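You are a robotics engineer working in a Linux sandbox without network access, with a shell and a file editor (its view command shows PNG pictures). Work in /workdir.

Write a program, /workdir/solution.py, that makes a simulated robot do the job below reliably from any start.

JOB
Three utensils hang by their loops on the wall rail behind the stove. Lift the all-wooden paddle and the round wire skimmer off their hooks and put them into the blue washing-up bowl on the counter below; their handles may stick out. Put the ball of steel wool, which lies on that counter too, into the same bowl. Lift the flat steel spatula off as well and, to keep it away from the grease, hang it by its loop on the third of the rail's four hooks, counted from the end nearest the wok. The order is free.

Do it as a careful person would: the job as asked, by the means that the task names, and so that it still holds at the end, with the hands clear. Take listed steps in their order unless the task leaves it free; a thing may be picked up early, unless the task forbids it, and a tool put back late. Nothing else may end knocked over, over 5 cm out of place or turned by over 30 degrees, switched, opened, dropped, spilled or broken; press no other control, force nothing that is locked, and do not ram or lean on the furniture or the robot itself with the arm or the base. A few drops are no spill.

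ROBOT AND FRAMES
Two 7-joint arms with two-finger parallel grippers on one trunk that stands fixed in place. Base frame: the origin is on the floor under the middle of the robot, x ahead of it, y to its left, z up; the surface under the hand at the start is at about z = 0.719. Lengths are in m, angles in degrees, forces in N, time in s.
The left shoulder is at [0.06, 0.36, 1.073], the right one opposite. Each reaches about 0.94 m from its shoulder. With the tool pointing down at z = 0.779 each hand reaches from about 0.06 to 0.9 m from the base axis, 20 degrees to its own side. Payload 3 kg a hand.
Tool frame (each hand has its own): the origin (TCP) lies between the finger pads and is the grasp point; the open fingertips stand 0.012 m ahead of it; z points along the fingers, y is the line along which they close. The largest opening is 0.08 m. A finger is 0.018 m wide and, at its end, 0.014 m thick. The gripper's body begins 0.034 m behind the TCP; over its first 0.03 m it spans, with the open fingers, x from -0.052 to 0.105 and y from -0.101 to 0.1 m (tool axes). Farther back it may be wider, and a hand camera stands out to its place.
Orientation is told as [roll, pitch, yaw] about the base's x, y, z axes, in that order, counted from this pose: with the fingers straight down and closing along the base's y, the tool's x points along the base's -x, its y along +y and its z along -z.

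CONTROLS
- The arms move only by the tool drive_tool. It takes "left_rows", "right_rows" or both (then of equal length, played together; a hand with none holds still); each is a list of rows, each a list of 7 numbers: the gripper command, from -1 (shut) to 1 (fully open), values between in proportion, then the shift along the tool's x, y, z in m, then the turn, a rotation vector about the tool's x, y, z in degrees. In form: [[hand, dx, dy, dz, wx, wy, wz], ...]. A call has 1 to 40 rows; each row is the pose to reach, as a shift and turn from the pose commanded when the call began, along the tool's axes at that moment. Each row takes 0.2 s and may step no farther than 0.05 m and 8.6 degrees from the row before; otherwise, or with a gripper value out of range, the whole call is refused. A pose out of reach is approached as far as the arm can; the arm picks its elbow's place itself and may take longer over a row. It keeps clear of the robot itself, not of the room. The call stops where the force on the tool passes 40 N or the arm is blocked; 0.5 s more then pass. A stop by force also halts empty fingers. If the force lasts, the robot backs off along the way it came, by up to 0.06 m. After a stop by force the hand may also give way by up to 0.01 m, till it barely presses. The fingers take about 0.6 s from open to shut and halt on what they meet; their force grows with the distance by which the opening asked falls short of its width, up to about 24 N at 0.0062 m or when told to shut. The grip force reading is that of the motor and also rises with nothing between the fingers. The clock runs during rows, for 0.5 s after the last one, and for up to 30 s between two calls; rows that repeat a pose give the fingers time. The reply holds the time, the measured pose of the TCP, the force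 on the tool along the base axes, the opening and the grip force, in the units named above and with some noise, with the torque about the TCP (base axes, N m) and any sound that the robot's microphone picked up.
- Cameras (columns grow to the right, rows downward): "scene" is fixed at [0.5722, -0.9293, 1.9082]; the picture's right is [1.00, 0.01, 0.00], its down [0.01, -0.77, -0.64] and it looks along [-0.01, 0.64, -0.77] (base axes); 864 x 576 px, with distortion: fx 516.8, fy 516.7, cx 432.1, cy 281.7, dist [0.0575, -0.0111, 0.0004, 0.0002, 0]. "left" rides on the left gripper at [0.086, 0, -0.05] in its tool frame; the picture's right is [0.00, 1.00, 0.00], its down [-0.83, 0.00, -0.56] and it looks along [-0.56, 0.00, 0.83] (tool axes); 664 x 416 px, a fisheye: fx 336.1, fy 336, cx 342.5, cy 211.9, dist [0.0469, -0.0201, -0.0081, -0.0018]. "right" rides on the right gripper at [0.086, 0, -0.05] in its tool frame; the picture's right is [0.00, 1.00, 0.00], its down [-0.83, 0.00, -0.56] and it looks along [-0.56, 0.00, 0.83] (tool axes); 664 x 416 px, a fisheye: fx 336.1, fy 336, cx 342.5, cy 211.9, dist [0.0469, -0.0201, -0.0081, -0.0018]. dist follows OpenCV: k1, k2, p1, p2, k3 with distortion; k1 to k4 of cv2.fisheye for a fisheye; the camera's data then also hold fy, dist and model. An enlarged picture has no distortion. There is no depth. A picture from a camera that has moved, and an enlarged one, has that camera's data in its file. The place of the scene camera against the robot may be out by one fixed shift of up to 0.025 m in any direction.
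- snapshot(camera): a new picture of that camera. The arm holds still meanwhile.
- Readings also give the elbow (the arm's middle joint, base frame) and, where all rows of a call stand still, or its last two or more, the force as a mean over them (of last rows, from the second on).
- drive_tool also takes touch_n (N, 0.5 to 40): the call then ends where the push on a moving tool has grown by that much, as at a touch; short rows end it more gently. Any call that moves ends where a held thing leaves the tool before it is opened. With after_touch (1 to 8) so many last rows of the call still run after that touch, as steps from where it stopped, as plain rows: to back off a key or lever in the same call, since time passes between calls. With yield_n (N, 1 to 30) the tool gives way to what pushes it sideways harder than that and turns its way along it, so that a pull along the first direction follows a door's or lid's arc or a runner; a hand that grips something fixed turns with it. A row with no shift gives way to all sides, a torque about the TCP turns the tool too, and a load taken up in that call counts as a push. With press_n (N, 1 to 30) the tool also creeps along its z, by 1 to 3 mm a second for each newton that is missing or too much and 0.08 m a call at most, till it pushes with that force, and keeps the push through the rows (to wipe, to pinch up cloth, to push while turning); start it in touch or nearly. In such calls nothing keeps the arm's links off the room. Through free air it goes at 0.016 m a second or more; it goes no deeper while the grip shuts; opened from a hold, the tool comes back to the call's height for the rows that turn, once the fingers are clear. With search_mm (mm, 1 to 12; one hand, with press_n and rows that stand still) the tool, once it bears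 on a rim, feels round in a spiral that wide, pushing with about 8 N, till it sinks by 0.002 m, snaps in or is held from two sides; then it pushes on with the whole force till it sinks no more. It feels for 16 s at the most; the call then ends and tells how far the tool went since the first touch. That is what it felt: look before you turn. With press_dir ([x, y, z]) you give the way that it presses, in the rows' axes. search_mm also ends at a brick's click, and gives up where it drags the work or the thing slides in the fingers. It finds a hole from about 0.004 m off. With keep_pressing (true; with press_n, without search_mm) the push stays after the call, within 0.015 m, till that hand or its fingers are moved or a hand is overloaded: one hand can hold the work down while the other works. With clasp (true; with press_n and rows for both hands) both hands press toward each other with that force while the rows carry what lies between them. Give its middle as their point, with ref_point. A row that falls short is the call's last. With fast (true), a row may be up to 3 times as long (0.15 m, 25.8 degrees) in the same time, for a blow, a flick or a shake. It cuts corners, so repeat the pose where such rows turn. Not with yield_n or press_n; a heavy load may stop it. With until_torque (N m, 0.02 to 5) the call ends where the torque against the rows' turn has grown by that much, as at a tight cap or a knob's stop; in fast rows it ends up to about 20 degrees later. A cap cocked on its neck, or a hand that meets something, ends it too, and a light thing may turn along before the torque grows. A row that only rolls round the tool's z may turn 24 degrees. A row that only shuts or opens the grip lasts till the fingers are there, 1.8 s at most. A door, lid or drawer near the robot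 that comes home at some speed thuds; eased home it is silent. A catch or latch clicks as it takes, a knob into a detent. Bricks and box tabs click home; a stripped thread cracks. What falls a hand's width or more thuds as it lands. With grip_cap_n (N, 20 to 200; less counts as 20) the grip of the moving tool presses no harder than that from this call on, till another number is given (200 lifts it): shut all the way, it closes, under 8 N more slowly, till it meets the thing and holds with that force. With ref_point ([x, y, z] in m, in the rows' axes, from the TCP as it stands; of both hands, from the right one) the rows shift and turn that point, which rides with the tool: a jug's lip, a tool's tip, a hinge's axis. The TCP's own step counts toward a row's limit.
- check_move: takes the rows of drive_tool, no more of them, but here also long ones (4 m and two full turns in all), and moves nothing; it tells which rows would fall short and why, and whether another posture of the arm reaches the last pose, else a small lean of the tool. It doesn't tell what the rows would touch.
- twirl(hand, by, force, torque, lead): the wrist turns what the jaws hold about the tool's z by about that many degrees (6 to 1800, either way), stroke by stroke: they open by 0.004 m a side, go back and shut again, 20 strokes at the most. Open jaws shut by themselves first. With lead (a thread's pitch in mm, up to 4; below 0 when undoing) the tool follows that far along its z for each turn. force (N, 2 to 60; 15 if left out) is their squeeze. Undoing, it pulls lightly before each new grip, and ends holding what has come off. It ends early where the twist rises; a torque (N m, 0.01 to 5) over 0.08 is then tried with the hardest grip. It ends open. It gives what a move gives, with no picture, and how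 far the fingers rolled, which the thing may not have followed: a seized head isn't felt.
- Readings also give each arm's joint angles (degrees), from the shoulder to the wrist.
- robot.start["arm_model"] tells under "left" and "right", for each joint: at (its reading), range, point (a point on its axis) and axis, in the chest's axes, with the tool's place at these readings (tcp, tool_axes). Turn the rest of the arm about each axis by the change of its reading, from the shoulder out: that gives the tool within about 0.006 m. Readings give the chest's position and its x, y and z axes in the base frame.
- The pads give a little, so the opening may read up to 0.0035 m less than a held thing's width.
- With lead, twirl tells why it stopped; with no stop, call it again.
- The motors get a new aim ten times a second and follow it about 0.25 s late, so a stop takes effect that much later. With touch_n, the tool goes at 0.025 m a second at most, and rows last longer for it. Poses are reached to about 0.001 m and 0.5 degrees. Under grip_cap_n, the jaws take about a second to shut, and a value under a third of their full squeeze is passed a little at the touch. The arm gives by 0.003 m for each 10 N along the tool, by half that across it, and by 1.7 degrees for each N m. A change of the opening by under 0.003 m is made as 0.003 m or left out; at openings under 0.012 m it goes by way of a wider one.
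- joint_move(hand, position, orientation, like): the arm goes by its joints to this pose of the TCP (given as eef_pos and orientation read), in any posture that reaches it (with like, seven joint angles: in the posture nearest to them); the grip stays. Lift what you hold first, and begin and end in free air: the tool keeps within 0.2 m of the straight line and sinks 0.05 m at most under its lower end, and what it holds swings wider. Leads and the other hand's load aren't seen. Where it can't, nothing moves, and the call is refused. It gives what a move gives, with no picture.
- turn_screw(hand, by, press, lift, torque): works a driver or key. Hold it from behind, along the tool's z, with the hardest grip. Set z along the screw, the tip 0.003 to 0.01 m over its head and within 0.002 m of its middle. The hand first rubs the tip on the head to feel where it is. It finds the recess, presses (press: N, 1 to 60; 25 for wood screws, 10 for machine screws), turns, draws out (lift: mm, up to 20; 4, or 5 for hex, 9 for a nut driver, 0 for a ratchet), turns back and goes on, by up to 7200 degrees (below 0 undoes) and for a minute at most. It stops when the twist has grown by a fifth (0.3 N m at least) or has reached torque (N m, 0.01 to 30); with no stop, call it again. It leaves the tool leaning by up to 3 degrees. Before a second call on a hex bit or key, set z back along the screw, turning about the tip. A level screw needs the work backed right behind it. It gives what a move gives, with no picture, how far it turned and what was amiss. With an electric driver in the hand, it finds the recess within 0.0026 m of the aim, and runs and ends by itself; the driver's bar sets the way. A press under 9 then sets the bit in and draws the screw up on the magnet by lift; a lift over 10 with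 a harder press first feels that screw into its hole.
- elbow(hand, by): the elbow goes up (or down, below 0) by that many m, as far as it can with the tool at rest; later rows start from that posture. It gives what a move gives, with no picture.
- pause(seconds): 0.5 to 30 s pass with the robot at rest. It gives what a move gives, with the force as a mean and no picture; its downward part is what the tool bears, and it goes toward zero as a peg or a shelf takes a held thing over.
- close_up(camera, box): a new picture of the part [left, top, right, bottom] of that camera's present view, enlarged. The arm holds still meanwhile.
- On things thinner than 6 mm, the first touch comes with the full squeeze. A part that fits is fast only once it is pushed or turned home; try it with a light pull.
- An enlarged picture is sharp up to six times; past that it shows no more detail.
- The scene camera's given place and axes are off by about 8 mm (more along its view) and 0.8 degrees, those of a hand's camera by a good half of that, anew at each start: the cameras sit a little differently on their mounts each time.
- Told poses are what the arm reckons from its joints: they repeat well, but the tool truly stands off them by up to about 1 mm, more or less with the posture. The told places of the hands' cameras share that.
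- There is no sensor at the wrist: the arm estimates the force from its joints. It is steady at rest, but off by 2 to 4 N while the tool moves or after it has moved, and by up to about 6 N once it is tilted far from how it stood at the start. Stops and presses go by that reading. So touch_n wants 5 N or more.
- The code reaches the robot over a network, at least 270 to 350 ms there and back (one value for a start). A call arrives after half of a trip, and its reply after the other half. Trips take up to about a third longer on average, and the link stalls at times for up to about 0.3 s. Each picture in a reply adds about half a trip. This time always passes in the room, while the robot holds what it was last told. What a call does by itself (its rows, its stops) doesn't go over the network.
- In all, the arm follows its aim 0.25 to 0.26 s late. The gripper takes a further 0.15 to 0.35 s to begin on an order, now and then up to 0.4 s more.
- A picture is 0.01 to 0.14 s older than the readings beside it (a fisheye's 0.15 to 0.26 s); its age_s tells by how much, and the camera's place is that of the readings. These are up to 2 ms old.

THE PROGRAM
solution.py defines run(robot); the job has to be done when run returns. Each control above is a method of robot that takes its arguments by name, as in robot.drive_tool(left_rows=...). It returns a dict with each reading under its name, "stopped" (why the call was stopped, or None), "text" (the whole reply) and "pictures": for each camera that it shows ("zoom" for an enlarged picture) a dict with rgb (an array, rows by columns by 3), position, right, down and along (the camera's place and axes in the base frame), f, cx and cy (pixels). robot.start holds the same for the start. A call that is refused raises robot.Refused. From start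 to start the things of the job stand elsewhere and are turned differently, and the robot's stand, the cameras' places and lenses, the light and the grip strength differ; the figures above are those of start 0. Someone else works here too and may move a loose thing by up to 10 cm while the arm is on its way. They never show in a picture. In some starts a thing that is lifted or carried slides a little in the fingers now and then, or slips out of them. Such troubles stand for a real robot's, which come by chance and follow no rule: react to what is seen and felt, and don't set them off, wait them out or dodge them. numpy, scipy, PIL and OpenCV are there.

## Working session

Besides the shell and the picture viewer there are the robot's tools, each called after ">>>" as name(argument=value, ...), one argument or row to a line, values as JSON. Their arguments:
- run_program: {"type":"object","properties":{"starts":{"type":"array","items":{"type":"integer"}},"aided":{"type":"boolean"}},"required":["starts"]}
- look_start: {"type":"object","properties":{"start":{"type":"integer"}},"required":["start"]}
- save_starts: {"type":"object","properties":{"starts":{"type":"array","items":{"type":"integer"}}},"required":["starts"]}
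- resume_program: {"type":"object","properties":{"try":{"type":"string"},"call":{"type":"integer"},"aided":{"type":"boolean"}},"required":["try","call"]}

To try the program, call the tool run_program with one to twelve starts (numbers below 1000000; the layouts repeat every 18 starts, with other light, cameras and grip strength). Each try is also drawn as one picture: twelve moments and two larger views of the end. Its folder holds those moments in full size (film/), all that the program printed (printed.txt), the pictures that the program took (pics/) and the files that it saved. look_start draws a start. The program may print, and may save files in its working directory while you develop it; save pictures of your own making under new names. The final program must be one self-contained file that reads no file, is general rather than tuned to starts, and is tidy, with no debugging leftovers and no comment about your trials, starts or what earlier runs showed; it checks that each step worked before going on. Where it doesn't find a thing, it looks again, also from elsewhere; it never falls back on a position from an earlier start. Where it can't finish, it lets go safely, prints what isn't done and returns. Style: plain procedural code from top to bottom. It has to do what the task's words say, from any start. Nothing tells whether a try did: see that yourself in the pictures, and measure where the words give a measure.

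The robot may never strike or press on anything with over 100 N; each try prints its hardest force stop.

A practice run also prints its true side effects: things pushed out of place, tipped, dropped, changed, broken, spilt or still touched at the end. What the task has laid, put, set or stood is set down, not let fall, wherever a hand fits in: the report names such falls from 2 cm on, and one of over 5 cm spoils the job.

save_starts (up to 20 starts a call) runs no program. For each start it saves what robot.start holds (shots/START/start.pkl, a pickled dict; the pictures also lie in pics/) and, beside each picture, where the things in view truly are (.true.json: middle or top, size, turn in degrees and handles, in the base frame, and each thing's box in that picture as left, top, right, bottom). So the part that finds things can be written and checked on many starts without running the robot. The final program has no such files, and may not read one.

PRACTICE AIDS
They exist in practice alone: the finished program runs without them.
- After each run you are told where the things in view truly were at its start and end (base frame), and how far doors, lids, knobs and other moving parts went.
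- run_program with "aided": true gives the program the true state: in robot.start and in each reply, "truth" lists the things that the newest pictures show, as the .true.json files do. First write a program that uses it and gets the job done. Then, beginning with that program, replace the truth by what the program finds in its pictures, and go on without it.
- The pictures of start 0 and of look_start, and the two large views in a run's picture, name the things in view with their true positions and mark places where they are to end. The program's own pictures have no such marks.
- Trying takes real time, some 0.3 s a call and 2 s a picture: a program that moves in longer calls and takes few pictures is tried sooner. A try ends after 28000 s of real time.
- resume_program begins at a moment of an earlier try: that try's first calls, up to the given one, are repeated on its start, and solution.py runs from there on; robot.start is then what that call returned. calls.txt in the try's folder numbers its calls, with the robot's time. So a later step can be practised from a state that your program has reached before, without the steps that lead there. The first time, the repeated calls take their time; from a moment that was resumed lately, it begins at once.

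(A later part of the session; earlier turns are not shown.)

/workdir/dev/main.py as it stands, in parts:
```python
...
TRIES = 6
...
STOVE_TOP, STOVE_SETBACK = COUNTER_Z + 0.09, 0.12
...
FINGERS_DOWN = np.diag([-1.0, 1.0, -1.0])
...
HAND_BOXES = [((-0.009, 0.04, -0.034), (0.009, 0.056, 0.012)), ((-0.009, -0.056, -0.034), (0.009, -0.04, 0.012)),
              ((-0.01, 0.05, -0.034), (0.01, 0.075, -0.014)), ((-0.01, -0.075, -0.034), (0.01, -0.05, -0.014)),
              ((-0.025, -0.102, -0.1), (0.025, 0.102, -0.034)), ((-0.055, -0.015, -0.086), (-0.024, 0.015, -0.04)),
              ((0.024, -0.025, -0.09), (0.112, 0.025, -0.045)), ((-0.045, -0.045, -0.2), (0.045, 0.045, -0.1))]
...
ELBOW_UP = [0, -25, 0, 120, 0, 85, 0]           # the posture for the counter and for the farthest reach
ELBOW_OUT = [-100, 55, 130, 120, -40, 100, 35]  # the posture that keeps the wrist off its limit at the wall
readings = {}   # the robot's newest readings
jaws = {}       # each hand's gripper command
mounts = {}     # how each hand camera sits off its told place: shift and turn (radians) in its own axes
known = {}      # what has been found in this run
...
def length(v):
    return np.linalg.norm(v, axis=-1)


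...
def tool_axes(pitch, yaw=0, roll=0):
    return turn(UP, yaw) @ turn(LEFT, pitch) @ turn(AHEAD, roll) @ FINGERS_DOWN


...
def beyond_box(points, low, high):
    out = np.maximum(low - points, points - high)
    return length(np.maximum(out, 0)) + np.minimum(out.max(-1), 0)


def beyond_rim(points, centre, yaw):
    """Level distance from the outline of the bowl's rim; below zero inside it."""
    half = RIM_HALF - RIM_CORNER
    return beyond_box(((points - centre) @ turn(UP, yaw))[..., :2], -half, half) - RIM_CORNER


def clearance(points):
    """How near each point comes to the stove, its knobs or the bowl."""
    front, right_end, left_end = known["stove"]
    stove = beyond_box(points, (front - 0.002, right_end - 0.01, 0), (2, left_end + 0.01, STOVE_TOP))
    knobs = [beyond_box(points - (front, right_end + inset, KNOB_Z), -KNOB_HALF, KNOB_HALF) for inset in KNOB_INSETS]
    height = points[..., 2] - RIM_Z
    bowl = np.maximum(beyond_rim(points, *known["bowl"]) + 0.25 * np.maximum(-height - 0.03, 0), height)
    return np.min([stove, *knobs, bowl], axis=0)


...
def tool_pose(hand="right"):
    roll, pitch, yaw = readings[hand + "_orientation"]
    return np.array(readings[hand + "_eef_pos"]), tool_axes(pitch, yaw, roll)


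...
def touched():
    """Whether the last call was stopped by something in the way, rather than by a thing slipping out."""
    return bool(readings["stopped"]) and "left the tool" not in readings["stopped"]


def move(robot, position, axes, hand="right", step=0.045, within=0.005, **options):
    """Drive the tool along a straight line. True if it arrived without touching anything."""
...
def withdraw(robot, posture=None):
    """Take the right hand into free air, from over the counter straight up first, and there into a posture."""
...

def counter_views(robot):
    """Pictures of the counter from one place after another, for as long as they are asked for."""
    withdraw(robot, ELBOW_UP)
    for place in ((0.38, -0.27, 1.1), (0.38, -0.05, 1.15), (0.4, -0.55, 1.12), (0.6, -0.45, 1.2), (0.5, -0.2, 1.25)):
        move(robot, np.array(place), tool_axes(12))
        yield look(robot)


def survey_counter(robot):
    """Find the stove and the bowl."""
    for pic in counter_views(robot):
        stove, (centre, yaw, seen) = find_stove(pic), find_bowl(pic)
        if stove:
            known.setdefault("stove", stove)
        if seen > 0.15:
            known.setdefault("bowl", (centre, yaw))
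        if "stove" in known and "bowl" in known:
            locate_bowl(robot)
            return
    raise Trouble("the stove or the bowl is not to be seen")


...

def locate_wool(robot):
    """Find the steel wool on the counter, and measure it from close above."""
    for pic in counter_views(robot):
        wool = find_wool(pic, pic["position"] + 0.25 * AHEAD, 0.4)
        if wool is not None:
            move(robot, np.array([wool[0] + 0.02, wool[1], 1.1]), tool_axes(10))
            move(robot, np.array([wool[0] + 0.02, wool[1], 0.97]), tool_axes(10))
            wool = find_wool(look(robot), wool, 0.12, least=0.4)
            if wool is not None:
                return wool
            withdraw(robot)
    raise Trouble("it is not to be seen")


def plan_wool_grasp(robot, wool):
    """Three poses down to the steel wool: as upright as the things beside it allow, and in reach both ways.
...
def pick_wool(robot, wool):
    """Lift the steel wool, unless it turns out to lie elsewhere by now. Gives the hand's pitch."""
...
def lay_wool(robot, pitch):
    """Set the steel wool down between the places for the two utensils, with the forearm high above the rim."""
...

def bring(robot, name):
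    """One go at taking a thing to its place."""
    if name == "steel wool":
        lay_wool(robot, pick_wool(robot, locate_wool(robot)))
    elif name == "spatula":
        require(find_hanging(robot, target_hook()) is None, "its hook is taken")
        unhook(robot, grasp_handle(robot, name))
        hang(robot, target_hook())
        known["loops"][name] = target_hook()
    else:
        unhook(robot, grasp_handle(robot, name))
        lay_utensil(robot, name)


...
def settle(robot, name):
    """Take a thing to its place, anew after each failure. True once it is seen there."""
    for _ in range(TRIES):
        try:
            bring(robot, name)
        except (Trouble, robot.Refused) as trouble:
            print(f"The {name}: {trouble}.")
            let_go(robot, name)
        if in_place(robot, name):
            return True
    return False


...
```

```bash
cd /workdir && for s in 202 203; do grep -h "pick_wool \|pick_wool/set_jaws\|find_wool\|find_stove\|^The" runs/030_start$s/log.txt | cut -c1-250 | head -34; echo; done
```

```text
     > find_stove (np.float64(0.43400000000000016), np.float64(-0.15999999999999936), np.float64(0.260000000000001))  (0.1s)
     > find_wool [ 0.3749 -0.4515  0.741 ] ([0.375, -0.449, 0.737], -26.0, 0) (0.5s)
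     > find_wool [ 0.376  -0.4533  0.741 ] ([0.375, -0.449, 0.737], -26.0, 0) (0.1s)
39 settle/bring/pick_wool/set_jaws t 70.0 [0.3949, -0.4518, 0.9704] [0.0, 9.9, -0.2] F [-1.5, 0.4, -0.3] gap 0.08 q [-5, -22, -9, 155, -7, 56, -9]  
40 settle/bring/pick_wool t 71.2 [0.3759, -0.4532, 0.956] [-0.3, -0.1, 0.2] F [-0.5, -1.6, -1.3] gap 0.08 q [-7, -29, -11, 166, -8, 43, -11]  
41 settle/bring/pick_wool t 79.2 [0.3759, -0.4535, 0.7806] [0.4, 0.1, 0.2] F [-2.7, -0.2, 0.0] gap 0.08 q [-10, 11, -3, 166, 16, 3, -28]  
42 settle/bring/pick_wool snapshot
     > find_wool [ 0.3808 -0.4508  0.741 ] ([0.375, -0.449, 0.737], -26.0, 0) (0.0s)
43 settle/bring/pick_wool t 82.3 [0.376, -0.4534, 0.7362] [0.0, 0.1, -0.1] F [-0.7, -0.2, -0.7] gap 0.08 q [-16, 23, 4, 163, 17, -5, -30]  
44 settle/bring/pick_wool/set_jaws t 84.4 [0.3759, -0.4534, 0.7362] [0.0, 0.1, -0.1] F [-0.7, -0.1, -0.6] gap 0.0455 q [-16, 23, 4, 163, 17, -5, -30]  
45 settle/bring/pick_wool t 85.7 [0.3758, -0.4528, 0.7802] [0.0, 0.2, -0.1] F [-0.3, -0.1, 0.7] gap 0.041 q [-7, 11, -5, 166, 16, 3, -28]  
46 settle/bring/pick_wool t 87.3 [0.374, -0.4528, 0.9558] [-0.3, -0.3, -0.2] F [-1.2, 0.1, -2.8] gap 0.041 q [-1, -30, -18, 166, -14, 43, -6]  
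     > find_wool [ 0.6709 -0.4182  0.741 ] ([0.669, -0.414, 0.741], -13.0, 0) (0.1s)
The steel wool is in the bowl.
The paddle is in the bowl.
The skimmer is in the bowl.
The spatula is on the third hook.

     > find_stove (np.float64(0.43200000000000016), np.float64(-0.16499999999999937), np.float64(0.270000000000001))  (0.1s)
     > find_wool [ 0.391 -0.153  0.741] ([0.39, -0.15, 0.737], -1.0, 0) (0.4s)
     > find_wool [ 0.3941 -0.1526  0.741 ] ([0.39, -0.15, 0.737], -1.0, 0) (0.1s)
39 settle/bring/pick_wool/set_jaws t 73.4 [0.4111, -0.1528, 0.9703] [0.0, 10.1, -0.2] F [0.5, -0.4, 2.6] gap 0.0801 q [10, -12, 19, 145, 10, 55, 22]  
40 settle/bring/pick_wool t 74.7 [0.3947, -0.1528, 0.9556] [0.3, -0.2, 0.2] F [0.4, -0.4, 0.7] gap 0.0801 q [11, -17, 22, 155, 10, 41, 24]  
41 settle/bring/pick_wool t 82.9 [0.3709, -0.1525, 0.775] [-0.4, -30.0, 0.1] F [0.1, 0.2, 0.6] gap 0.0801 q [-54, 61, 70, 160, -130, 67, 118]  
42 settle/bring/pick_wool snapshot
     > find_wool [ 0.3661 -0.1516  0.741 ] ([0.39, -0.15, 0.737], -1.0, 0) (0.0s)
43 settle/bring/pick_wool t 86.5 [0.3937, -0.1527, 0.7358] [0.1, -29.8, -0.1] F [-0.2, -1.0, 0.6] gap 0.0801 q [-56, 74, 62, 155, -140, 72, 112]  
44 settle/bring/pick_wool/set_jaws t 88.8 [0.3938, -0.1529, 0.736] [0.1, -29.8, -0.1] F [-0.4, -1.2, 0.6] gap 0.0473 q [-56, 74, 62, 155, -140, 72, 112]  
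45 settle/bring/pick_wool t 90.3 [0.3717, -0.1531, 0.7744] [0.1, -29.8, -0.1] F [0.5, 0.1, -0.7] gap 0.0409 q [-60, 72, 69, 161, -134, 75, 111]  
46 settle/bring/pick_wool t 92.2 [0.3936, -0.1519, 0.9571] [-0.1, -0.5, 0.1] F [0.0, -1.2, -1.5] gap 0.0409 q [-67, 77, 104, 149, -72, 86, 82]  
     > find_wool [ 0.6492 -0.3164  0.741 ] ([0.648, -0.315, 0.741], -2.0, 0) (0.1s)
The steel wool is in the bowl.
The paddle is in the bowl.
The skimmer is in the bowl.
The spatula is on the third hook.
```

```bash
cd /workdir && cat > solution.py <<'E'
def run(robot):
    s = robot.start
    for k in ('t', 'stopped', 'right_eef_pos', 'right_orientation', 'right_ft_force', 'right_torque', 'right_joint angles'):
        print(k, s.get(k))
    robot.snapshot(camera='right')
E
```

```text
(no output)
```

>>> resume_program(
  try="029_start203",
  call=43,
  aided=true,
)

```text
start 203: the program ran to its end; ended at 86 s after 1 calls; force stops 0; side effects: none; picture: runs/031_start203/film.png
truly, at the start (base frame, m): wooden rice paddle middle [0.908, -0.37, 1.222], turned -90.0 degrees; washing up bowl middle [0.627, -0.314, 0.794], turned 179.0 degrees; noodle skimmer middle [0.909, -0.24, 1.21], turned -90.0 degrees; steel scourer middle [0.39, -0.15, 0.737], turned -1.0 degrees; wok spatula middle [0.908, -0.11, 1.217], turned -90.0 degrees; utensil peg three top [0.908, -0.37, 1.383], turned -90.0 degrees
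truly, at the end (base frame, m): washing up bowl middle [0.627, -0.314, 0.794], turned 179.0 degrees; noodle skimmer middle [0.909, -0.24, 1.21], turned -90.0 degrees; steel scourer middle [0.39, -0.151, 0.737], turned -2.0 degrees; wok spatula middle [0.908, -0.11, 1.217], turned -90.0 degrees; right ring knob middle [0.418, -0.005, 0.778], turned to -0.0 degrees (shut 0.0, open 160.0); sticky rice pot middle [0.63, -0.005, 0.943], turned 0.0 degrees; stove cupboard right door middle [0.352, -0.183, 0.366], turned to 0.0 degrees (shut 0.0, open 105.0)
truly, parts that move: extractor fan switch turns from -10 (shut) to 10 (open) degrees: -10 at the start, -10 to -10 on the way, -10 at the end; right ring knob turns from 0 (shut) to 160 (open) degrees: -0 at the start, -0 to -0 on the way, -0 at the end; stove cupboard right door turns from 0 (shut) to 105 (open) degrees: 0 at the start, 0 to 0 on the way, 0 at the end
t 85.2
stopped stopped in row 9 (right hand): the force on the tool changed by as much as was asked; the commanded pose now lies on the row's line, as far along as the tool got
right_eef_pos [0.3882, -0.1529, 0.7486]
right_orientation [0.1, -30.1, 0.1]
right_ft_force [-0.2, 0.0, -1.0]
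right_torque [-0.11, -0.04, 0.01]
right_joint angles [-56.6, 73.0, 64.4, 156.7, -138.2, 72.8, 111.7]
```

>>> resume_program(
  try="029_start202",
  call=62,
  aided=true,
)

```text
start 202: the program ran to its end; ended at 116 s after 1 calls; force stops 0; side effects: none; picture: runs/032_start202/film.png
truly, at the start (base frame, m): wooden rice paddle middle [0.908, -0.37, 1.222], turned -90.0 degrees; washing up bowl middle [0.637, -0.417, 0.794], turned 99.0 degrees; noodle skimmer middle [0.909, -0.24, 1.21], turned -90.0 degrees; steel scourer middle [0.375, -0.449, 0.737], turned -26.0 degrees; wok spatula middle [0.908, -0.11, 1.217], turned -90.0 degrees; utensil peg three top [0.908, -0.37, 1.383], turned -90.0 degrees
truly, at the end (base frame, m): wooden rice paddle middle [0.908, -0.37, 1.222], turned -90.0 degrees; washing up bowl middle [0.637, -0.417, 0.794], turned 99.0 degrees; noodle skimmer middle [0.909, -0.24, 1.21], turned -90.0 degrees; steel scourer middle [0.428, -0.38, 0.737], turned -26.0 degrees; wok spatula middle [0.908, -0.11, 1.217], turned -90.0 degrees; utensil peg three top [0.908, -0.37, 1.383], turned -90.0 degrees; right ring knob middle [0.418, -0.005, 0.778], turned to -0.0 degrees (shut 0.0, open 160.0); stove cupboard right door middle [0.352, -0.183, 0.366], turned to 0.0 degrees (shut 0.0, open 105.0)
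truly, parts that move: extractor fan switch turns from -10 (shut) to 10 (open) degrees: -10 at the start, -10 to -10 on the way, -10 at the end; right ring knob turns from 0 (shut) to 160 (open) degrees: -0 at the start, -0 to -0 on the way, -0 at the end; stove cupboard right door turns from 0 (shut) to 105 (open) degrees: 0 at the start, 0 to 0 on the way, 0 at the end
t 115.5
stopped None
right_eef_pos [0.4221, -0.3833, 0.7595]
right_orientation [0.1, -19.7, -0.2]
right_ft_force [-1.2, 2.6, 1.5]
right_torque [-0.13, 0.12, -0.02]
right_joint angles [-10.4, 27.0, 5.6, 166.1, 1.0, -32.6, -6.6]
```

```bash
cd /workdir && cp dev/main.py solution.py
```

```text
(no output)
```

```bash
cd /workdir && cat > dev/e17.py <<'E'

def run(robot):
    readings.update(robot.start); jaws.update(left=1.0, right=1.0); mounts.update(left=np.zeros(6), right=np.zeros(6))
    known["failed grasps"] = []; survey_counter(robot)
    front, right_end, _ = known['stove']; print('stove', front, right_end)
    hand = np.array([point for low, high in HAND_BOXES for point in itertools.product(
        *(np.linspace(a, b, 2 + int((b - a) / 0.015)) for a, b in zip(low, high)))])
    withdraw(robot, ELBOW_OUT); a = tool_axes(0)
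    move(robot, np.array([front - 0.075, -0.2, 1.1]), a)
    move(robot, np.array([front - 0.075, -0.2, 0.8]), a)
    for z in (0.736, 0.765):
        for d in (-0.01, 0.005, 0.015, 0.025, 0.035, 0.045, 0.06, 0.08):
            move(robot, np.array([front - 0.07, -0.21 - d, z]), a, step=0.01)
            move(robot, np.array([front - 0.005, -0.21 - d, z]), a, step=0.003, touch_n=6)
            pos, ax = tool_pose()
            print('z', z, 'd', d, 'standoff %.4f' % (front - pos[0]), 'touch', touched(), 'model room %.4f' % clearance(pos + hand @ ax.T).min(), readings['right_ft_force'], readings['right_torque'])
            move(robot, np.array([front - 0.07, -0.21 - d, z]), a, step=0.01)
    withdraw(robot)
E
cat dev/main.py dev/e17.py > solution.py
```

```text
(no output)
```

>>> run_program(
  starts=[14],
  aided=true,
)

```text
start 14: the program ran to its end; ended at 123 s after 60 calls; force stops 0; side effects: none; picture: runs/033_start14/film.png
truly, at the start (base frame, m): wooden rice paddle middle [0.958, -0.42, 1.222], turned -90.0 degrees; washing up bowl middle [0.718, -0.422, 0.794], turned -84.0 degrees; noodle skimmer middle [0.959, -0.29, 1.21], turned -90.0 degrees; steel scourer middle [0.43, -0.455, 0.737], turned -6.0 degrees; wok spatula middle [0.958, -0.16, 1.217], turned -90.0 degrees; utensil peg three top [0.958, -0.42, 1.383], turned -90.0 degrees
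truly, at the end (base frame, m): wooden rice paddle middle [0.958, -0.42, 1.222], turned -90.0 degrees; washing up bowl middle [0.718, -0.422, 0.794], turned -84.0 degrees; noodle skimmer middle [0.959, -0.29, 1.21], turned -90.0 degrees; steel scourer middle [0.43, -0.455, 0.737], turned -6.0 degrees; wok spatula middle [0.958, -0.16, 1.217], turned -90.0 degrees; utensil peg three top [0.958, -0.42, 1.383], turned -90.0 degrees
truly, parts that move: right ring knob turns from 0 (shut) to 160 (open) degrees: -0 at the start, -0 to -0 on the way, -0 at the end; stove cupboard right door turns from 0 (shut) to 105 (open) degrees: 0 at the start, 0 to 0 on the way, 0 at the end
stove 0.4840000000000002 -0.2099999999999994
z 0.736 d -0.01 standoff 0.0557 touch True model room -0.0013 [0.0, 0.2, 0.4] [-0.06, 0.14, -0.01]
z 0.736 d 0.005 standoff 0.0557 touch True model room -0.0012 [-1.0, 0.8, 0.5] [-0.08, 0.01, -0.08]
z 0.736 d 0.015 standoff 0.0559 touch True model room -0.0012 [-0.4, 0.2, 1.4] [-0.13, 0.04, 0.0]
z 0.736 d 0.025 standoff 0.0557 touch True model room 0.0002 [-1.1, 0.4, 0.2] [-0.13, 0.07, -0.05]
z 0.736 d 0.035 standoff 0.0220 touch True model room -0.0052 [0.8, 0.0, -0.7] [-0.16, 0.11, 0.0]
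z 0.736 d 0.045 standoff 0.0223 touch True model room -0.0048 [-1.6, -1.5, 1.4] [0.1, -0.09, 0.0]
z 0.736 d 0.06 standoff 0.0215 touch True model room -0.0054 [0.4, -0.2, 0.7] [-0.04, 0.12, -0.01]
z 0.736 d 0.08 standoff 0.0209 touch True model room -0.0055 [0.5, 0.5, 1.7] [-0.14, 0.13, -0.1]
z 0.765 d -0.01 standoff 0.0560 touch True model room -0.0012 [-0.9, -0.8, 2.8] [-0.01, -0.06, -0.02]
z 0.765 d 0.005 standoff 0.0560 touch True model room -0.0011 [-0.8, -0.8, 1.1] [-0.01, -0.03, -0.06]
z 0.765 d 0.015 standoff 0.0555 touch True model room -0.0015 [-1.4, -0.2, 1.7] [-0.05, 0.04, 0.0]
z 0.765 d 0.025 standoff 0.0553 touch True model room -0.0005 [-1.6, -0.1, 0.8] [-0.12, -0.15, -0.07]
z 0.765 d 0.035 standoff 0.0216 touch True model room -0.0050 [0.4, 0.0, 1.5] [-0.11, 0.08, -0.04]
z 0.765 d 0.045 standoff 0.0215 touch True model room -0.0053 [-1.2, -0.2, 1.9] [-0.11, -0.08, -0.08]
z 0.765 d 0.06 standoff 0.0216 touch True model room -0.0055 [-2.8, 0.9, 4.6] [-0.16, -0.22, 0.19]
z 0.765 d 0.08 standoff 0.0211 touch True model room -0.0052 [1.0, 0.7, 0.1] [-0.18, 0.12, -0.05]
```

```bash
cd /workdir && cp dev/main.py solution.py
```

```text
(no output)
```

```bash
cd /workdir/dev && python3 - <<'E'
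import glob,pickle,re
import numpy as np, main as M
n=0
for f in sorted(glob.glob('../runs/*/log.txt')):
    L=open(f).read()
    w=re.findall(r'> find_wool .*?\(\[([\d.-]+), ([\d.-]+), 0.737\]',L); b=re.findall(r'> find_bowl .*?\(\[([\d.-]+), ([\d.-]+), 0.794\], ([\d.-]+)',L); s=re.search(r'> find_stove \(np.float64\(([\d.-]+)\), np.float64\(([\d.-]+)\)',L)
    if not(w and b and s): continue
    n+=1
    w=np.array(w,float); b=np.array(b,float)
    if np.linalg.norm(b[-1,:2]-b[0,:2])>0.01: print(f,'bowl moved',b[0],b[-1])
    if np.linalg.norm(w[-1]-w[0])>0.02:
        p=np.r_[w[-1],0.74]
        print(f[8:-8],w[0],w[-1],'by %.3f'%np.linalg.norm(w[-1]-w[0]),'rim %.3f'%M.beyond_rim(p,np.r_[b[0,:2],0.8],b[0,2]),'stove %.3f'%M.beyond_box(p,np.array([float(s[1]),float(s[2]),0]),np.array([2,1,1])),'dx %.3f'%(p[0]-float(s[1])))
print(n)
E
```

```text
009_start4 [ 0.375 -0.449] [ 0.394 -0.512] by 0.066 rim 0.095 stove 0.354 dx -0.040
010_start18 [ 0.342 -0.567] [ 0.397 -0.525] by 0.069 rim 0.078 stove 0.315 dx 0.017
010_start19 [ 0.413 -0.401] [ 0.466 -0.457] by 0.077 rim 0.039 stove 0.248 dx -0.020
012_start14 [ 0.43  -0.455] [ 0.435 -0.519] by 0.064 rim 0.132 stove 0.313 dx -0.049
012_start16 [ 0.376 -0.338] [ 0.406 -0.384] by 0.055 rim 0.071 stove 0.226 dx -0.028
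012_start17 [ 0.428 -0.31 ] [ 0.401 -0.362] by 0.059 rim 0.127 stove 0.204 dx -0.031
013_start36 [ 0.342 -0.567] [ 0.419 -0.547] by 0.080 rim 0.058 stove 0.337 dx 0.037
013_start42 [ 0.334 -0.227] [ 0.36  -0.278] by 0.057 rim 0.047 stove 0.120 dx -0.022
013_start45 [ 0.319 -0.142] [ 0.334 -0.116] by 0.030 rim 0.234 stove 0.048 dx -0.048
017_start3 [ 0.437 -0.111] [ 0.431 -0.176] by 0.065 rim 0.094 stove 0.051 dx -0.051
017_start5 [ 0.39 -0.15] [ 0.369 -0.161] by 0.024 rim 0.095 stove 0.067 dx -0.067
021_start9 [ 0.319 -0.142] [ 0.334 -0.169] by 0.031 rim 0.193 stove 0.046 dx -0.046
028_start5 [ 0.39 -0.15] [ 0.372 -0.069] by 0.083 rim 0.146 stove 0.062 dx -0.062
80
```

```bash
cd /workdir/dev && cp main.py main_v5.py && python3 - <<'E'
s=open('main.py').read()
def rep(a,b):
    global s
    assert s.count(a)==1,(s.count(a),a)
    s=s.replace(a,b)
rep("((-0.055, -0.015, -0.086), (-0.024, 0.015, -0.04))","((-0.055, -0.033, -0.086), (-0.024, 0.033, -0.04))")
rep("(front - 0.002, right_end - 0.01, 0), (2, left_end + 0.01, STOVE_TOP)","(front - 0.002, right_end - 0.005, 0), (2, left_end + 0.005, STOVE_TOP)")
rep('''def counter_views(robot):
    """Pictures of the counter from one place after another, for as long as they are asked for."""
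    withdraw(robot, ELBOW_UP)
''','''def counter_views(robot, posture):
    """Pictures of the counter from one place after another, for as long as they are asked for."""
    withdraw(robot, posture)
''')
rep('''    for pic in counter_views(robot):
        stove,''','''    for pic in counter_views(robot, ELBOW_UP):
        stove,''')
rep('''def locate_wool(robot):
    """Find the steel wool on the counter, and measure it from close above."""
    for pic in counter_views(robot):
''','''def locate_wool(robot, posture):
    """Find the steel wool on the counter, and measure it from close above."""
    for pic in counter_views(robot, posture):
''')
rep('''def bring(robot, name):
    """One go at taking a thing to its place."""
    if name == "steel wool":
        lay_wool(robot, pick_wool(robot, locate_wool(robot)))
''','''def bring(robot, name, failures):
    """One go at taking a thing to its place."""
    if name == "steel wool":
        wool = locate_wool(robot, ELBOW_UP if failures < TRIES / 2 else ELBOW_OUT)
        lay_wool(robot, pick_wool(robot, wool))
''')
rep('''    for _ in range(TRIES):
        try:
            bring(robot, name)
''','''    for failures in range(TRIES):
        try:
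            bring(robot, name, failures)
''')
open('main.py','w').write(s)
E
cat > e20.py <<'E'

def run(robot):
    readings.update(robot.start); jaws.update(left=1.0, right=1.0); mounts.update(left=np.zeros(6), right=np.zeros(6))
    known["failed grasps"] = []; survey_counter(robot)
    real = locate_wool(robot, ELBOW_UP); lay_wool(robot, pick_wool(robot, real))
    front, right_end, _ = known['stove']; rng = np.random.default_rng(int(1e4 * real[0])); spots = []
    for _ in range(4000):
        p = real + np.r_[rng.uniform(-0.1, 0.1, 2), 0]
        d = min(beyond_rim(p, *known['bowl']), beyond_box(p, np.array([front, right_end, 0]), np.array([2, 1, 1])))
        if length(p - real) < 0.1 and 0.039 < d < 0.052 and p[0] > front - 0.08 and all(length(p - q) > 0.04 for q in spots): spots.append(p)
    for wool in spots[:6]:
        known["failed grasps"] = []; out = []
        for failures in range(TRIES):
            withdraw(robot, ELBOW_UP if failures < TRIES / 2 else ELBOW_OUT)
            move(robot, np.array([wool[0] + 0.02, wool[1], 1.1]), tool_axes(10)); move(robot, np.array([wool[0] + 0.02, wool[1], 0.97]), tool_axes(10))
            try: high, near, grasp = plan_wool_grasp(robot, wool)
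            except Trouble: out.append('none'); continue
            e = Rotation.from_matrix(grasp[1] @ FINGERS_DOWN).as_euler('xyz', degrees=True).round()
            if move(robot, *high) and move(robot, *near, step=0.01, within=0.002, touch_n=9): move(robot, *grasp, step=0.005, touch_n=7)
            miss = length(tool_pose()[0] - grasp[0]); t = touched() and ('!' if 'limit' in readings['stopped'] else 'T')
            out.append('%d/%d%s%s' % (e[1], e[2], t or '', '' if miss < 0.004 else ' miss %.0f q6 %.0f' % (1e3 * miss, readings['right_joint angles'][5])))
            if miss < 0.05: move(robot, *near, step=0.02)
            move(robot, *high); withdraw(robot)
            if miss < 0.004: break
            known["failed grasps"].append(grasp[1])
        print(wool[:2].round(3), 'rim %.3f' % beyond_rim(wool, *known['bowl']), out)
E
cd .. && cat dev/main.py dev/e20.py > solution.py
```

```text
(no output)
```

>>> run_program(
  starts=[1,4,5,6,7,8,10,13,15,16],
  aided=true,
)

```text
start 1: the program ran to its end; ended at 158 s after 68 calls; force stops 0; side effects: none; picture: runs/034_start1/film.png
truly, at the start (base frame, m): wooden rice paddle middle [0.958, -0.42, 1.222], turned -90.0 degrees; washing up bowl middle [0.695, -0.44, 0.794], turned -116.0 degrees; noodle skimmer middle [0.959, -0.29, 1.21], turned -90.0 degrees; steel scourer middle [0.413, -0.401, 0.737], turned -12.0 degrees; wok spatula middle [0.958, -0.16, 1.217], turned -90.0 degrees; utensil peg three top [0.958, -0.42, 1.383], turned -90.0 degrees
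truly, at the end (base frame, m): wooden rice paddle middle [0.958, -0.42, 1.222], turned -90.0 degrees; washing up bowl middle [0.695, -0.44, 0.794], turned -116.0 degrees; noodle skimmer middle [0.959, -0.29, 1.21], turned -90.0 degrees; steel scourer middle [0.724, -0.454, 0.741], turned -39.0 degrees; wok spatula middle [0.958, -0.16, 1.217], turned -90.0 degrees; utensil peg three top [0.958, -0.42, 1.383], turned -90.0 degrees
truly, parts that move: right ring knob turns from 0 (shut) to 160 (open) degrees: -0 at the start, -0 to -0 on the way, -0 at the end; stove cupboard right door turns from 0 (shut) to 105 (open) degrees: 0 at the start, 0 to 0 on the way, 0 at the end
[ 0.491 -0.383] rim 0.048 ['-15/-30']
[ 0.453 -0.459] rim 0.051 ['-15/0']
[ 0.479 -0.422] rim 0.042 ['-25/0']

start 4: the program crashed; ended at 46 s after 23 calls; force stops 0; side effects: none; picture: runs/034_start4/film.png
truly, at the start (base frame, m): wooden rice paddle middle [0.908, -0.37, 1.222], turned -90.0 degrees; washing up bowl middle [0.637, -0.417, 0.794], turned 99.0 degrees; noodle skimmer middle [0.909, -0.24, 1.21], turned -90.0 degrees; steel scourer middle [0.375, -0.449, 0.737], turned -26.0 degrees; wok spatula middle [0.908, -0.11, 1.217], turned -90.0 degrees; utensil peg three top [0.908, -0.37, 1.383], turned -90.0 degrees
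truly, at the end (base frame, m): wooden rice paddle middle [0.908, -0.37, 1.222], turned -90.0 degrees; washing up bowl middle [0.637, -0.417, 0.794], turned 99.0 degrees; noodle skimmer middle [0.909, -0.24, 1.21], turned -90.0 degrees; steel scourer middle [0.376, -0.451, 0.737], turned -25.0 degrees; wok spatula middle [0.908, -0.11, 1.217], turned -90.0 degrees; utensil peg three top [0.908, -0.37, 1.383], turned -90.0 degrees
truly, parts that move: right ring knob turns from 0 (shut) to 160 (open) degrees: -0 at the start, -0 to -0 on the way, -0 at the end
Traceback (most recent call last):
  File "solution.py", line 939, in run
    real = locate_wool(robot, ELBOW_UP); lay_wool(robot, pick_wool(robot, real))
                                                         ~~~~~~~~~^^^^^^^^^^^^^
  File "solution.py", line 648, in pick_wool
    require(holding(), "it is not in the hand")
    ~~~~~~~^^^^^^^^^^^^^^^^^^^^^^^^^^^^^^^^^^^^
  File "solution.py", line 63, in require
    raise Trouble(complaint)
<run_path>.Trouble: it is not in the hand

start 5: the program ran to its end; ended at 196 s after 81 calls; force stops 0; side effects: none; picture: runs/034_start5/film.png
truly, at the start (base frame, m): wooden rice paddle middle [0.908, -0.37, 1.222], turned -90.0 degrees; washing up bowl middle [0.627, -0.314, 0.794], turned 179.0 degrees; noodle skimmer middle [0.909, -0.24, 1.21], turned -90.0 degrees; steel scourer middle [0.39, -0.15, 0.737], turned -1.0 degrees; wok spatula middle [0.908, -0.11, 1.217], turned -90.0 degrees; utensil peg three top [0.908, -0.37, 1.383], turned -90.0 degrees
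truly, at the end (base frame, m): wooden rice paddle middle [0.908, -0.37, 1.222], turned -90.0 degrees; washing up bowl middle [0.627, -0.314, 0.794], turned 179.0 degrees; noodle skimmer middle [0.909, -0.24, 1.21], turned -90.0 degrees; steel scourer middle [0.645, -0.323, 0.741], turned -13.0 degrees; wok spatula middle [0.908, -0.11, 1.217], turned -90.0 degrees; utensil peg three top [0.908, -0.37, 1.383], turned -90.0 degrees
truly, parts that move: right ring knob turns from 0 (shut) to 160 (open) degrees: -0 at the start, -0 to -0 on the way, -0 at the end; stove cupboard right door turns from 0 (shut) to 105 (open) degrees: 0 at the start, 0 to 0 on the way, 0 at the end
[ 0.4  -0.09] rim 0.117 ['-30/0']
[ 0.392 -0.149] rim 0.084 ['-20/0']
[ 0.395 -0.252] rim 0.052 ['-10/0']
[ 0.406 -0.189] rim 0.052 ['-30/15']

start 6: the program ran to its end; ended at 196 s after 80 calls; force stops 0; side effects: none; picture: runs/034_start6/film.png
truly, at the start (base frame, m): wooden rice paddle middle [0.858, -0.37, 1.222], turned -90.0 degrees; washing up bowl middle [0.585, -0.335, 0.794], turned -2.0 degrees; noodle skimmer middle [0.859, -0.24, 1.21], turned -90.0 degrees; steel scourer middle [0.334, -0.227, 0.737], turned 99.0 degrees; wok spatula middle [0.858, -0.11, 1.217], turned -90.0 degrees; utensil peg three top [0.858, -0.37, 1.383], turned -90.0 degrees
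truly, at the end (base frame, m): wooden rice paddle middle [0.858, -0.37, 1.222], turned -90.0 degrees; washing up bowl middle [0.585, -0.335, 0.794], turned -2.0 degrees; noodle skimmer middle [0.859, -0.24, 1.21], turned -90.0 degrees; steel scourer middle [0.612, -0.332, 0.741], turned 103.0 degrees; wok spatula middle [0.858, -0.11, 1.217], turned -90.0 degrees; utensil peg three top [0.858, -0.37, 1.383], turned -90.0 degrees
truly, parts that move: right ring knob turns from 0 (shut) to 160 (open) degrees: -0 at the start, -0 to -0 on the way, -0 at the end; stove cupboard right door turns from 0 (shut) to 105 (open) degrees: 0 at the start, 0 to 0 on the way, 0 at the end
[ 0.357 -0.203] rim 0.050 ['-15/0']
[ 0.335 -0.146] rim 0.098 ['-25/0']
[ 0.35  -0.318] rim 0.047 ['-15/0']
[ 0.353 -0.272] rim 0.044 ['-15/0']

start 7: the program ran to its end; ended at 225 s after 92 calls; force stops 0; side effects: none; picture: runs/034_start7/film.png
truly, at the start (base frame, m): wooden rice paddle middle [0.858, -0.42, 1.222], turned -90.0 degrees; washing up bowl middle [0.57, -0.499, 0.794], turned 0.0 degrees; noodle skimmer middle [0.859, -0.29, 1.21], turned -90.0 degrees; steel scourer middle [0.312, -0.279, 0.737], turned 179.0 degrees; wok spatula middle [0.858, -0.16, 1.217], turned -90.0 degrees; utensil peg three top [0.858, -0.42, 1.383], turned -90.0 degrees
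truly, at the end (base frame, m): wooden rice paddle middle [0.858, -0.42, 1.222], turned -90.0 degrees; washing up bowl middle [0.57, -0.499, 0.794], turned 0.0 degrees; noodle skimmer middle [0.859, -0.29, 1.21], turned -90.0 degrees; steel scourer middle [0.603, -0.502, 0.741], turned 176.0 degrees; wok spatula middle [0.858, -0.16, 1.217], turned -90.0 degrees; utensil peg three top [0.858, -0.42, 1.383], turned -90.0 degrees; sticky rice pot middle [0.58, -0.055, 0.943], turned 0.0 degrees
truly, parts that move: right ring knob turns from 0 (shut) to 160 (open) degrees: -0 at the start, -0 to -0 on the way, -0 at the end; stove cupboard right door turns from 0 (shut) to 105 (open) degrees: 0 at the start, 0 to 0 on the way, 0 at the end
[ 0.349 -0.37 ] rim 0.047 ['-15/-15']
[ 0.377 -0.262] rim 0.102 ['-20/15']
[ 0.392 -0.318] rim 0.047 ['-15/-60']
[ 0.337 -0.226] rim 0.154 ['-20/0']
[ 0.326 -0.187] rim 0.193 ['-10/0']

start 8: the program ran to its end; ended at 347 s after 139 calls; force stops 0; side effects: none; picture: runs/034_start8/film.png
truly, at the start (base frame, m): wooden rice paddle middle [0.858, -0.37, 1.222], turned -90.0 degrees; washing up bowl middle [0.633, -0.416, 0.794], turned -98.0 degrees; noodle skimmer middle [0.859, -0.24, 1.21], turned -90.0 degrees; steel scourer middle [0.367, -0.24, 0.737], turned 22.0 degrees; wok spatula middle [0.858, -0.11, 1.217], turned -90.0 degrees; utensil peg three top [0.858, -0.37, 1.383], turned -90.0 degrees
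truly, at the end (base frame, m): wooden rice paddle middle [0.858, -0.37, 1.222], turned -90.0 degrees; washing up bowl middle [0.633, -0.416, 0.794], turned -98.0 degrees; noodle skimmer middle [0.859, -0.24, 1.21], turned -90.0 degrees; steel scourer middle [0.66, -0.413, 0.741], turned -21.0 degrees; wok spatula middle [0.858, -0.11, 1.217], turned -90.0 degrees; utensil peg three top [0.858, -0.37, 1.383], turned -90.0 degrees; sticky rice pot middle [0.58, -0.005, 0.943], turned 0.0 degrees; right ring knob middle [0.368, -0.005, 0.778], turned to -0.0 degrees (shut 0.0, open 160.0)
truly, parts that move: right ring knob turns from 0 (shut) to 160 (open) degrees: -0 at the start, -0 to -0 on the way, -0 at the end; stove cupboard right door turns from 0 (shut) to 105 (open) degrees: 0 at the start, 0 to 0 on the way, 0 at the end
[ 0.463 -0.22 ] rim 0.045 ['none', 'none', 'none', 'none', 'none', 'none']
[ 0.408 -0.204] rim 0.099 ['-25/45']
[ 0.332 -0.172] rim 0.180 ['-20/0']
[ 0.427 -0.293] rim 0.050 ['-15/0']
[ 0.368 -0.199] rim 0.135 ['-25/75']
[ 0.444 -0.255] rim 0.043 ['none', 'none', 'none', 'none', 'none', 'none']

start 10: the program ran to its end; ended at 235 s after 98 calls; force stops 0; side effects: none; picture: runs/034_start10/film.png
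truly, at the start (base frame, m): wooden rice paddle middle [0.858, -0.42, 1.222], turned -90.0 degrees; washing up bowl middle [0.584, -0.403, 0.794], turned 81.0 degrees; noodle skimmer middle [0.859, -0.29, 1.21], turned -90.0 degrees; steel scourer middle [0.318, -0.26, 0.737], turned -28.0 degrees; wok spatula middle [0.858, -0.16, 1.217], turned -90.0 degrees; utensil peg three top [0.858, -0.42, 1.383], turned -90.0 degrees
truly, at the end (base frame, m): wooden rice paddle middle [0.858, -0.42, 1.222], turned -90.0 degrees; washing up bowl middle [0.584, -0.403, 0.794], turned 81.0 degrees; noodle skimmer middle [0.859, -0.29, 1.21], turned -90.0 degrees; steel scourer middle [0.616, -0.409, 0.741], turned -39.0 degrees; wok spatula middle [0.858, -0.16, 1.217], turned -90.0 degrees; utensil peg three top [0.858, -0.42, 1.383], turned -90.0 degrees; sticky rice pot middle [0.58, -0.055, 0.943], turned 0.0 degrees
truly, parts that move: right ring knob turns from 0 (shut) to 160 (open) degrees: -0 at the start, -0 to -0 on the way, -0 at the end; stove cupboard right door turns from 0 (shut) to 105 (open) degrees: 0 at the start, 0 to 0 on the way, 0 at the end
[ 0.342 -0.167] rim 0.141 ['-20/0']
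[ 0.408 -0.269] rim 0.041 ['none', 'none', 'none', 'none', 'none', 'none']
[ 0.396 -0.316] rim 0.042 ['-25/15']
[ 0.346 -0.225] rim 0.112 ['-30/0']

start 13: the program ran to its end; ended at 196 s after 81 calls; force stops 0; side effects: none; picture: runs/034_start13/film.png
truly, at the start (base frame, m): wooden rice paddle middle [0.908, -0.42, 1.222], turned -90.0 degrees; washing up bowl middle [0.653, -0.426, 0.794], turned 106.0 degrees; noodle skimmer middle [0.909, -0.29, 1.21], turned -90.0 degrees; steel scourer middle [0.36, -0.27, 0.737], turned 0.0 degrees; wok spatula middle [0.908, -0.16, 1.217], turned -90.0 degrees; utensil peg three top [0.908, -0.42, 1.383], turned -90.0 degrees
truly, at the end (base frame, m): wooden rice paddle middle [0.908, -0.42, 1.222], turned -90.0 degrees; washing up bowl middle [0.653, -0.426, 0.794], turned 106.0 degrees; noodle skimmer middle [0.909, -0.29, 1.21], turned -90.0 degrees; steel scourer middle [0.687, -0.414, 0.741], turned 16.0 degrees; wok spatula middle [0.908, -0.16, 1.217], turned -90.0 degrees; utensil peg three top [0.908, -0.42, 1.383], turned -90.0 degrees
truly, parts that move: right ring knob turns from 0 (shut) to 160 (open) degrees: -0 at the start, -0 to -0 on the way, -0 at the end; stove cupboard right door turns from 0 (shut) to 105 (open) degrees: 0 at the start, 0 to 0 on the way, 0 at the end
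[ 0.413 -0.255] rim 0.084 ['-15/0']
[ 0.383 -0.187] rim 0.152 ['-15/0']
[ 0.419 -0.325] rim 0.050 ['-15/0']
[ 0.443 -0.285] rim 0.042 ['-25/15']

start 15: the program ran to its end; ended at 244 s after 98 calls; force stops 0; side effects: none; picture: runs/034_start15/film.png
truly, at the start (base frame, m): wooden rice paddle middle [0.858, -0.42, 1.222], turned -90.0 degrees; washing up bowl middle [0.54, -0.472, 0.794], turned -89.0 degrees; noodle skimmer middle [0.859, -0.29, 1.21], turned -90.0 degrees; steel scourer middle [0.319, -0.178, 0.737], turned -124.0 degrees; wok spatula middle [0.858, -0.16, 1.217], turned -90.0 degrees; utensil peg three top [0.858, -0.42, 1.383], turned -90.0 degrees
truly, at the end (base frame, m): wooden rice paddle middle [0.858, -0.42, 1.222], turned -90.0 degrees; washing up bowl middle [0.54, -0.472, 0.794], turned -89.0 degrees; noodle skimmer middle [0.859, -0.29, 1.21], turned -90.0 degrees; steel scourer middle [0.57, -0.472, 0.741], turned -128.0 degrees; wok spatula middle [0.858, -0.16, 1.217], turned -90.0 degrees; utensil peg three top [0.858, -0.42, 1.383], turned -90.0 degrees; sticky rice pot middle [0.58, -0.055, 0.943], turned 0.0 degrees; right ring knob middle [0.368, -0.055, 0.778], turned to -0.0 degrees (shut 0.0, open 160.0)
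truly, parts that move: right ring knob turns from 0 (shut) to 160 (open) degrees: -0 at the start, -0 to -0 on the way, -0 at the end; stove cupboard right door turns from 0 (shut) to 105 (open) degrees: 0 at the start, 0 to 0 on the way, 0 at the end; left ring knob turns from 0 (shut) to 160 (open) degrees: -0 at the start, -0 to -0 on the way, -0 at the end; stove cupboard left door turns from 0 (shut) to 105 (open) degrees: 0 at the start, 0 to 0 on the way, 0 at the end
[ 0.331 -0.156] rim 0.170 ['-15/0']
[ 0.338 -0.087] rim 0.230 ['-40/0']
[ 0.34  -0.235] rim 0.100 ['-20/15']
[ 0.38 -0.25] rim 0.065 ['none', 'none', 'none', 'none', 'none', 'none']

start 16: the program ran to its end; ended at 191 s after 81 calls; force stops 0; side effects: none; picture: runs/034_start16/film.png
truly, at the start (base frame, m): wooden rice paddle middle [0.908, -0.37, 1.222], turned -90.0 degrees; washing up bowl middle [0.664, -0.331, 0.794], turned 174.0 degrees; noodle skimmer middle [0.909, -0.24, 1.21], turned -90.0 degrees; steel scourer middle [0.376, -0.338, 0.737], turned -96.0 degrees; wok spatula middle [0.908, -0.11, 1.217], turned -90.0 degrees; utensil peg three top [0.908, -0.37, 1.383], turned -90.0 degrees
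truly, at the end (base frame, m): wooden rice paddle middle [0.908, -0.37, 1.222], turned -90.0 degrees; washing up bowl middle [0.664, -0.331, 0.794], turned 174.0 degrees; noodle skimmer middle [0.909, -0.24, 1.21], turned -90.0 degrees; steel scourer middle [0.696, -0.334, 0.741], turned -101.0 degrees; wok spatula middle [0.908, -0.11, 1.217], turned -90.0 degrees; utensil peg three top [0.908, -0.37, 1.383], turned -90.0 degrees
truly, parts that move: right ring knob turns from 0 (shut) to 160 (open) degrees: -0 at the start, -0 to -0 on the way, -0 at the end; stove cupboard right door turns from 0 (shut) to 105 (open) degrees: 0 at the start, 0 to 0 on the way, 0 at the end
[ 0.441 -0.351] rim 0.040 ['-20/0 miss 5 q6 -33', '-20/-15']
[ 0.443 -0.281] rim 0.045 ['-20/0']
[ 0.429 -0.411] rim 0.048 ['-15/0']
```

```bash
cd /workdir && cp dev/main_v5.py solution.py
```

```text
(no output)
```

```bash
cd /workdir && ls && wc -l dev/main.py dev/main_v5.py solution.py && diff dev/main.py dev/main_v5.py; cmp solution.py dev/main_v5.py
```

```text
dev
pics
runs
shots
solution.py
start0
   934 dev/main.py
   933 dev/main_v5.py
   933 solution.py
  2800 total
45c45
<               ((-0.025, -0.102, -0.1), (0.025, 0.102, -0.034)), ((-0.055, -0.033, -0.086), (-0.024, 0.033, -0.04)),
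---
>               ((-0.025, -0.102, -0.1), (0.025, 0.102, -0.034)), ((-0.055, -0.015, -0.086), (-0.024, 0.015, -0.04)),
125c125
<     stove = beyond_box(points, (front - 0.002, right_end - 0.005, 0), (2, left_end + 0.005, STOVE_TOP))
---
>     stove = beyond_box(points, (front - 0.002, right_end - 0.01, 0), (2, left_end + 0.01, STOVE_TOP))
487c487
< def counter_views(robot, posture):
---
> def counter_views(robot):
489c489
<     withdraw(robot, posture)
---
>     withdraw(robot, ELBOW_UP)
497c497
<     for pic in counter_views(robot, ELBOW_UP):
---
>     for pic in counter_views(robot):
590c590
< def locate_wool(robot, posture):
---
> def locate_wool(robot):
592c592
<     for pic in counter_views(robot, posture):
---
>     for pic in counter_views(robot):
877c877
< def bring(robot, name, failures):
---
> def bring(robot, name):
880,881c880
<         wool = locate_wool(robot, ELBOW_UP if failures < TRIES / 2 else ELBOW_OUT)
<         lay_wool(robot, pick_wool(robot, wool))
---
>         lay_wool(robot, pick_wool(robot, locate_wool(robot)))
904c903
<     for failures in range(TRIES):
---
>     for _ in range(TRIES):
906c905
<             bring(robot, name, failures)
---
>             bring(robot, name)
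```

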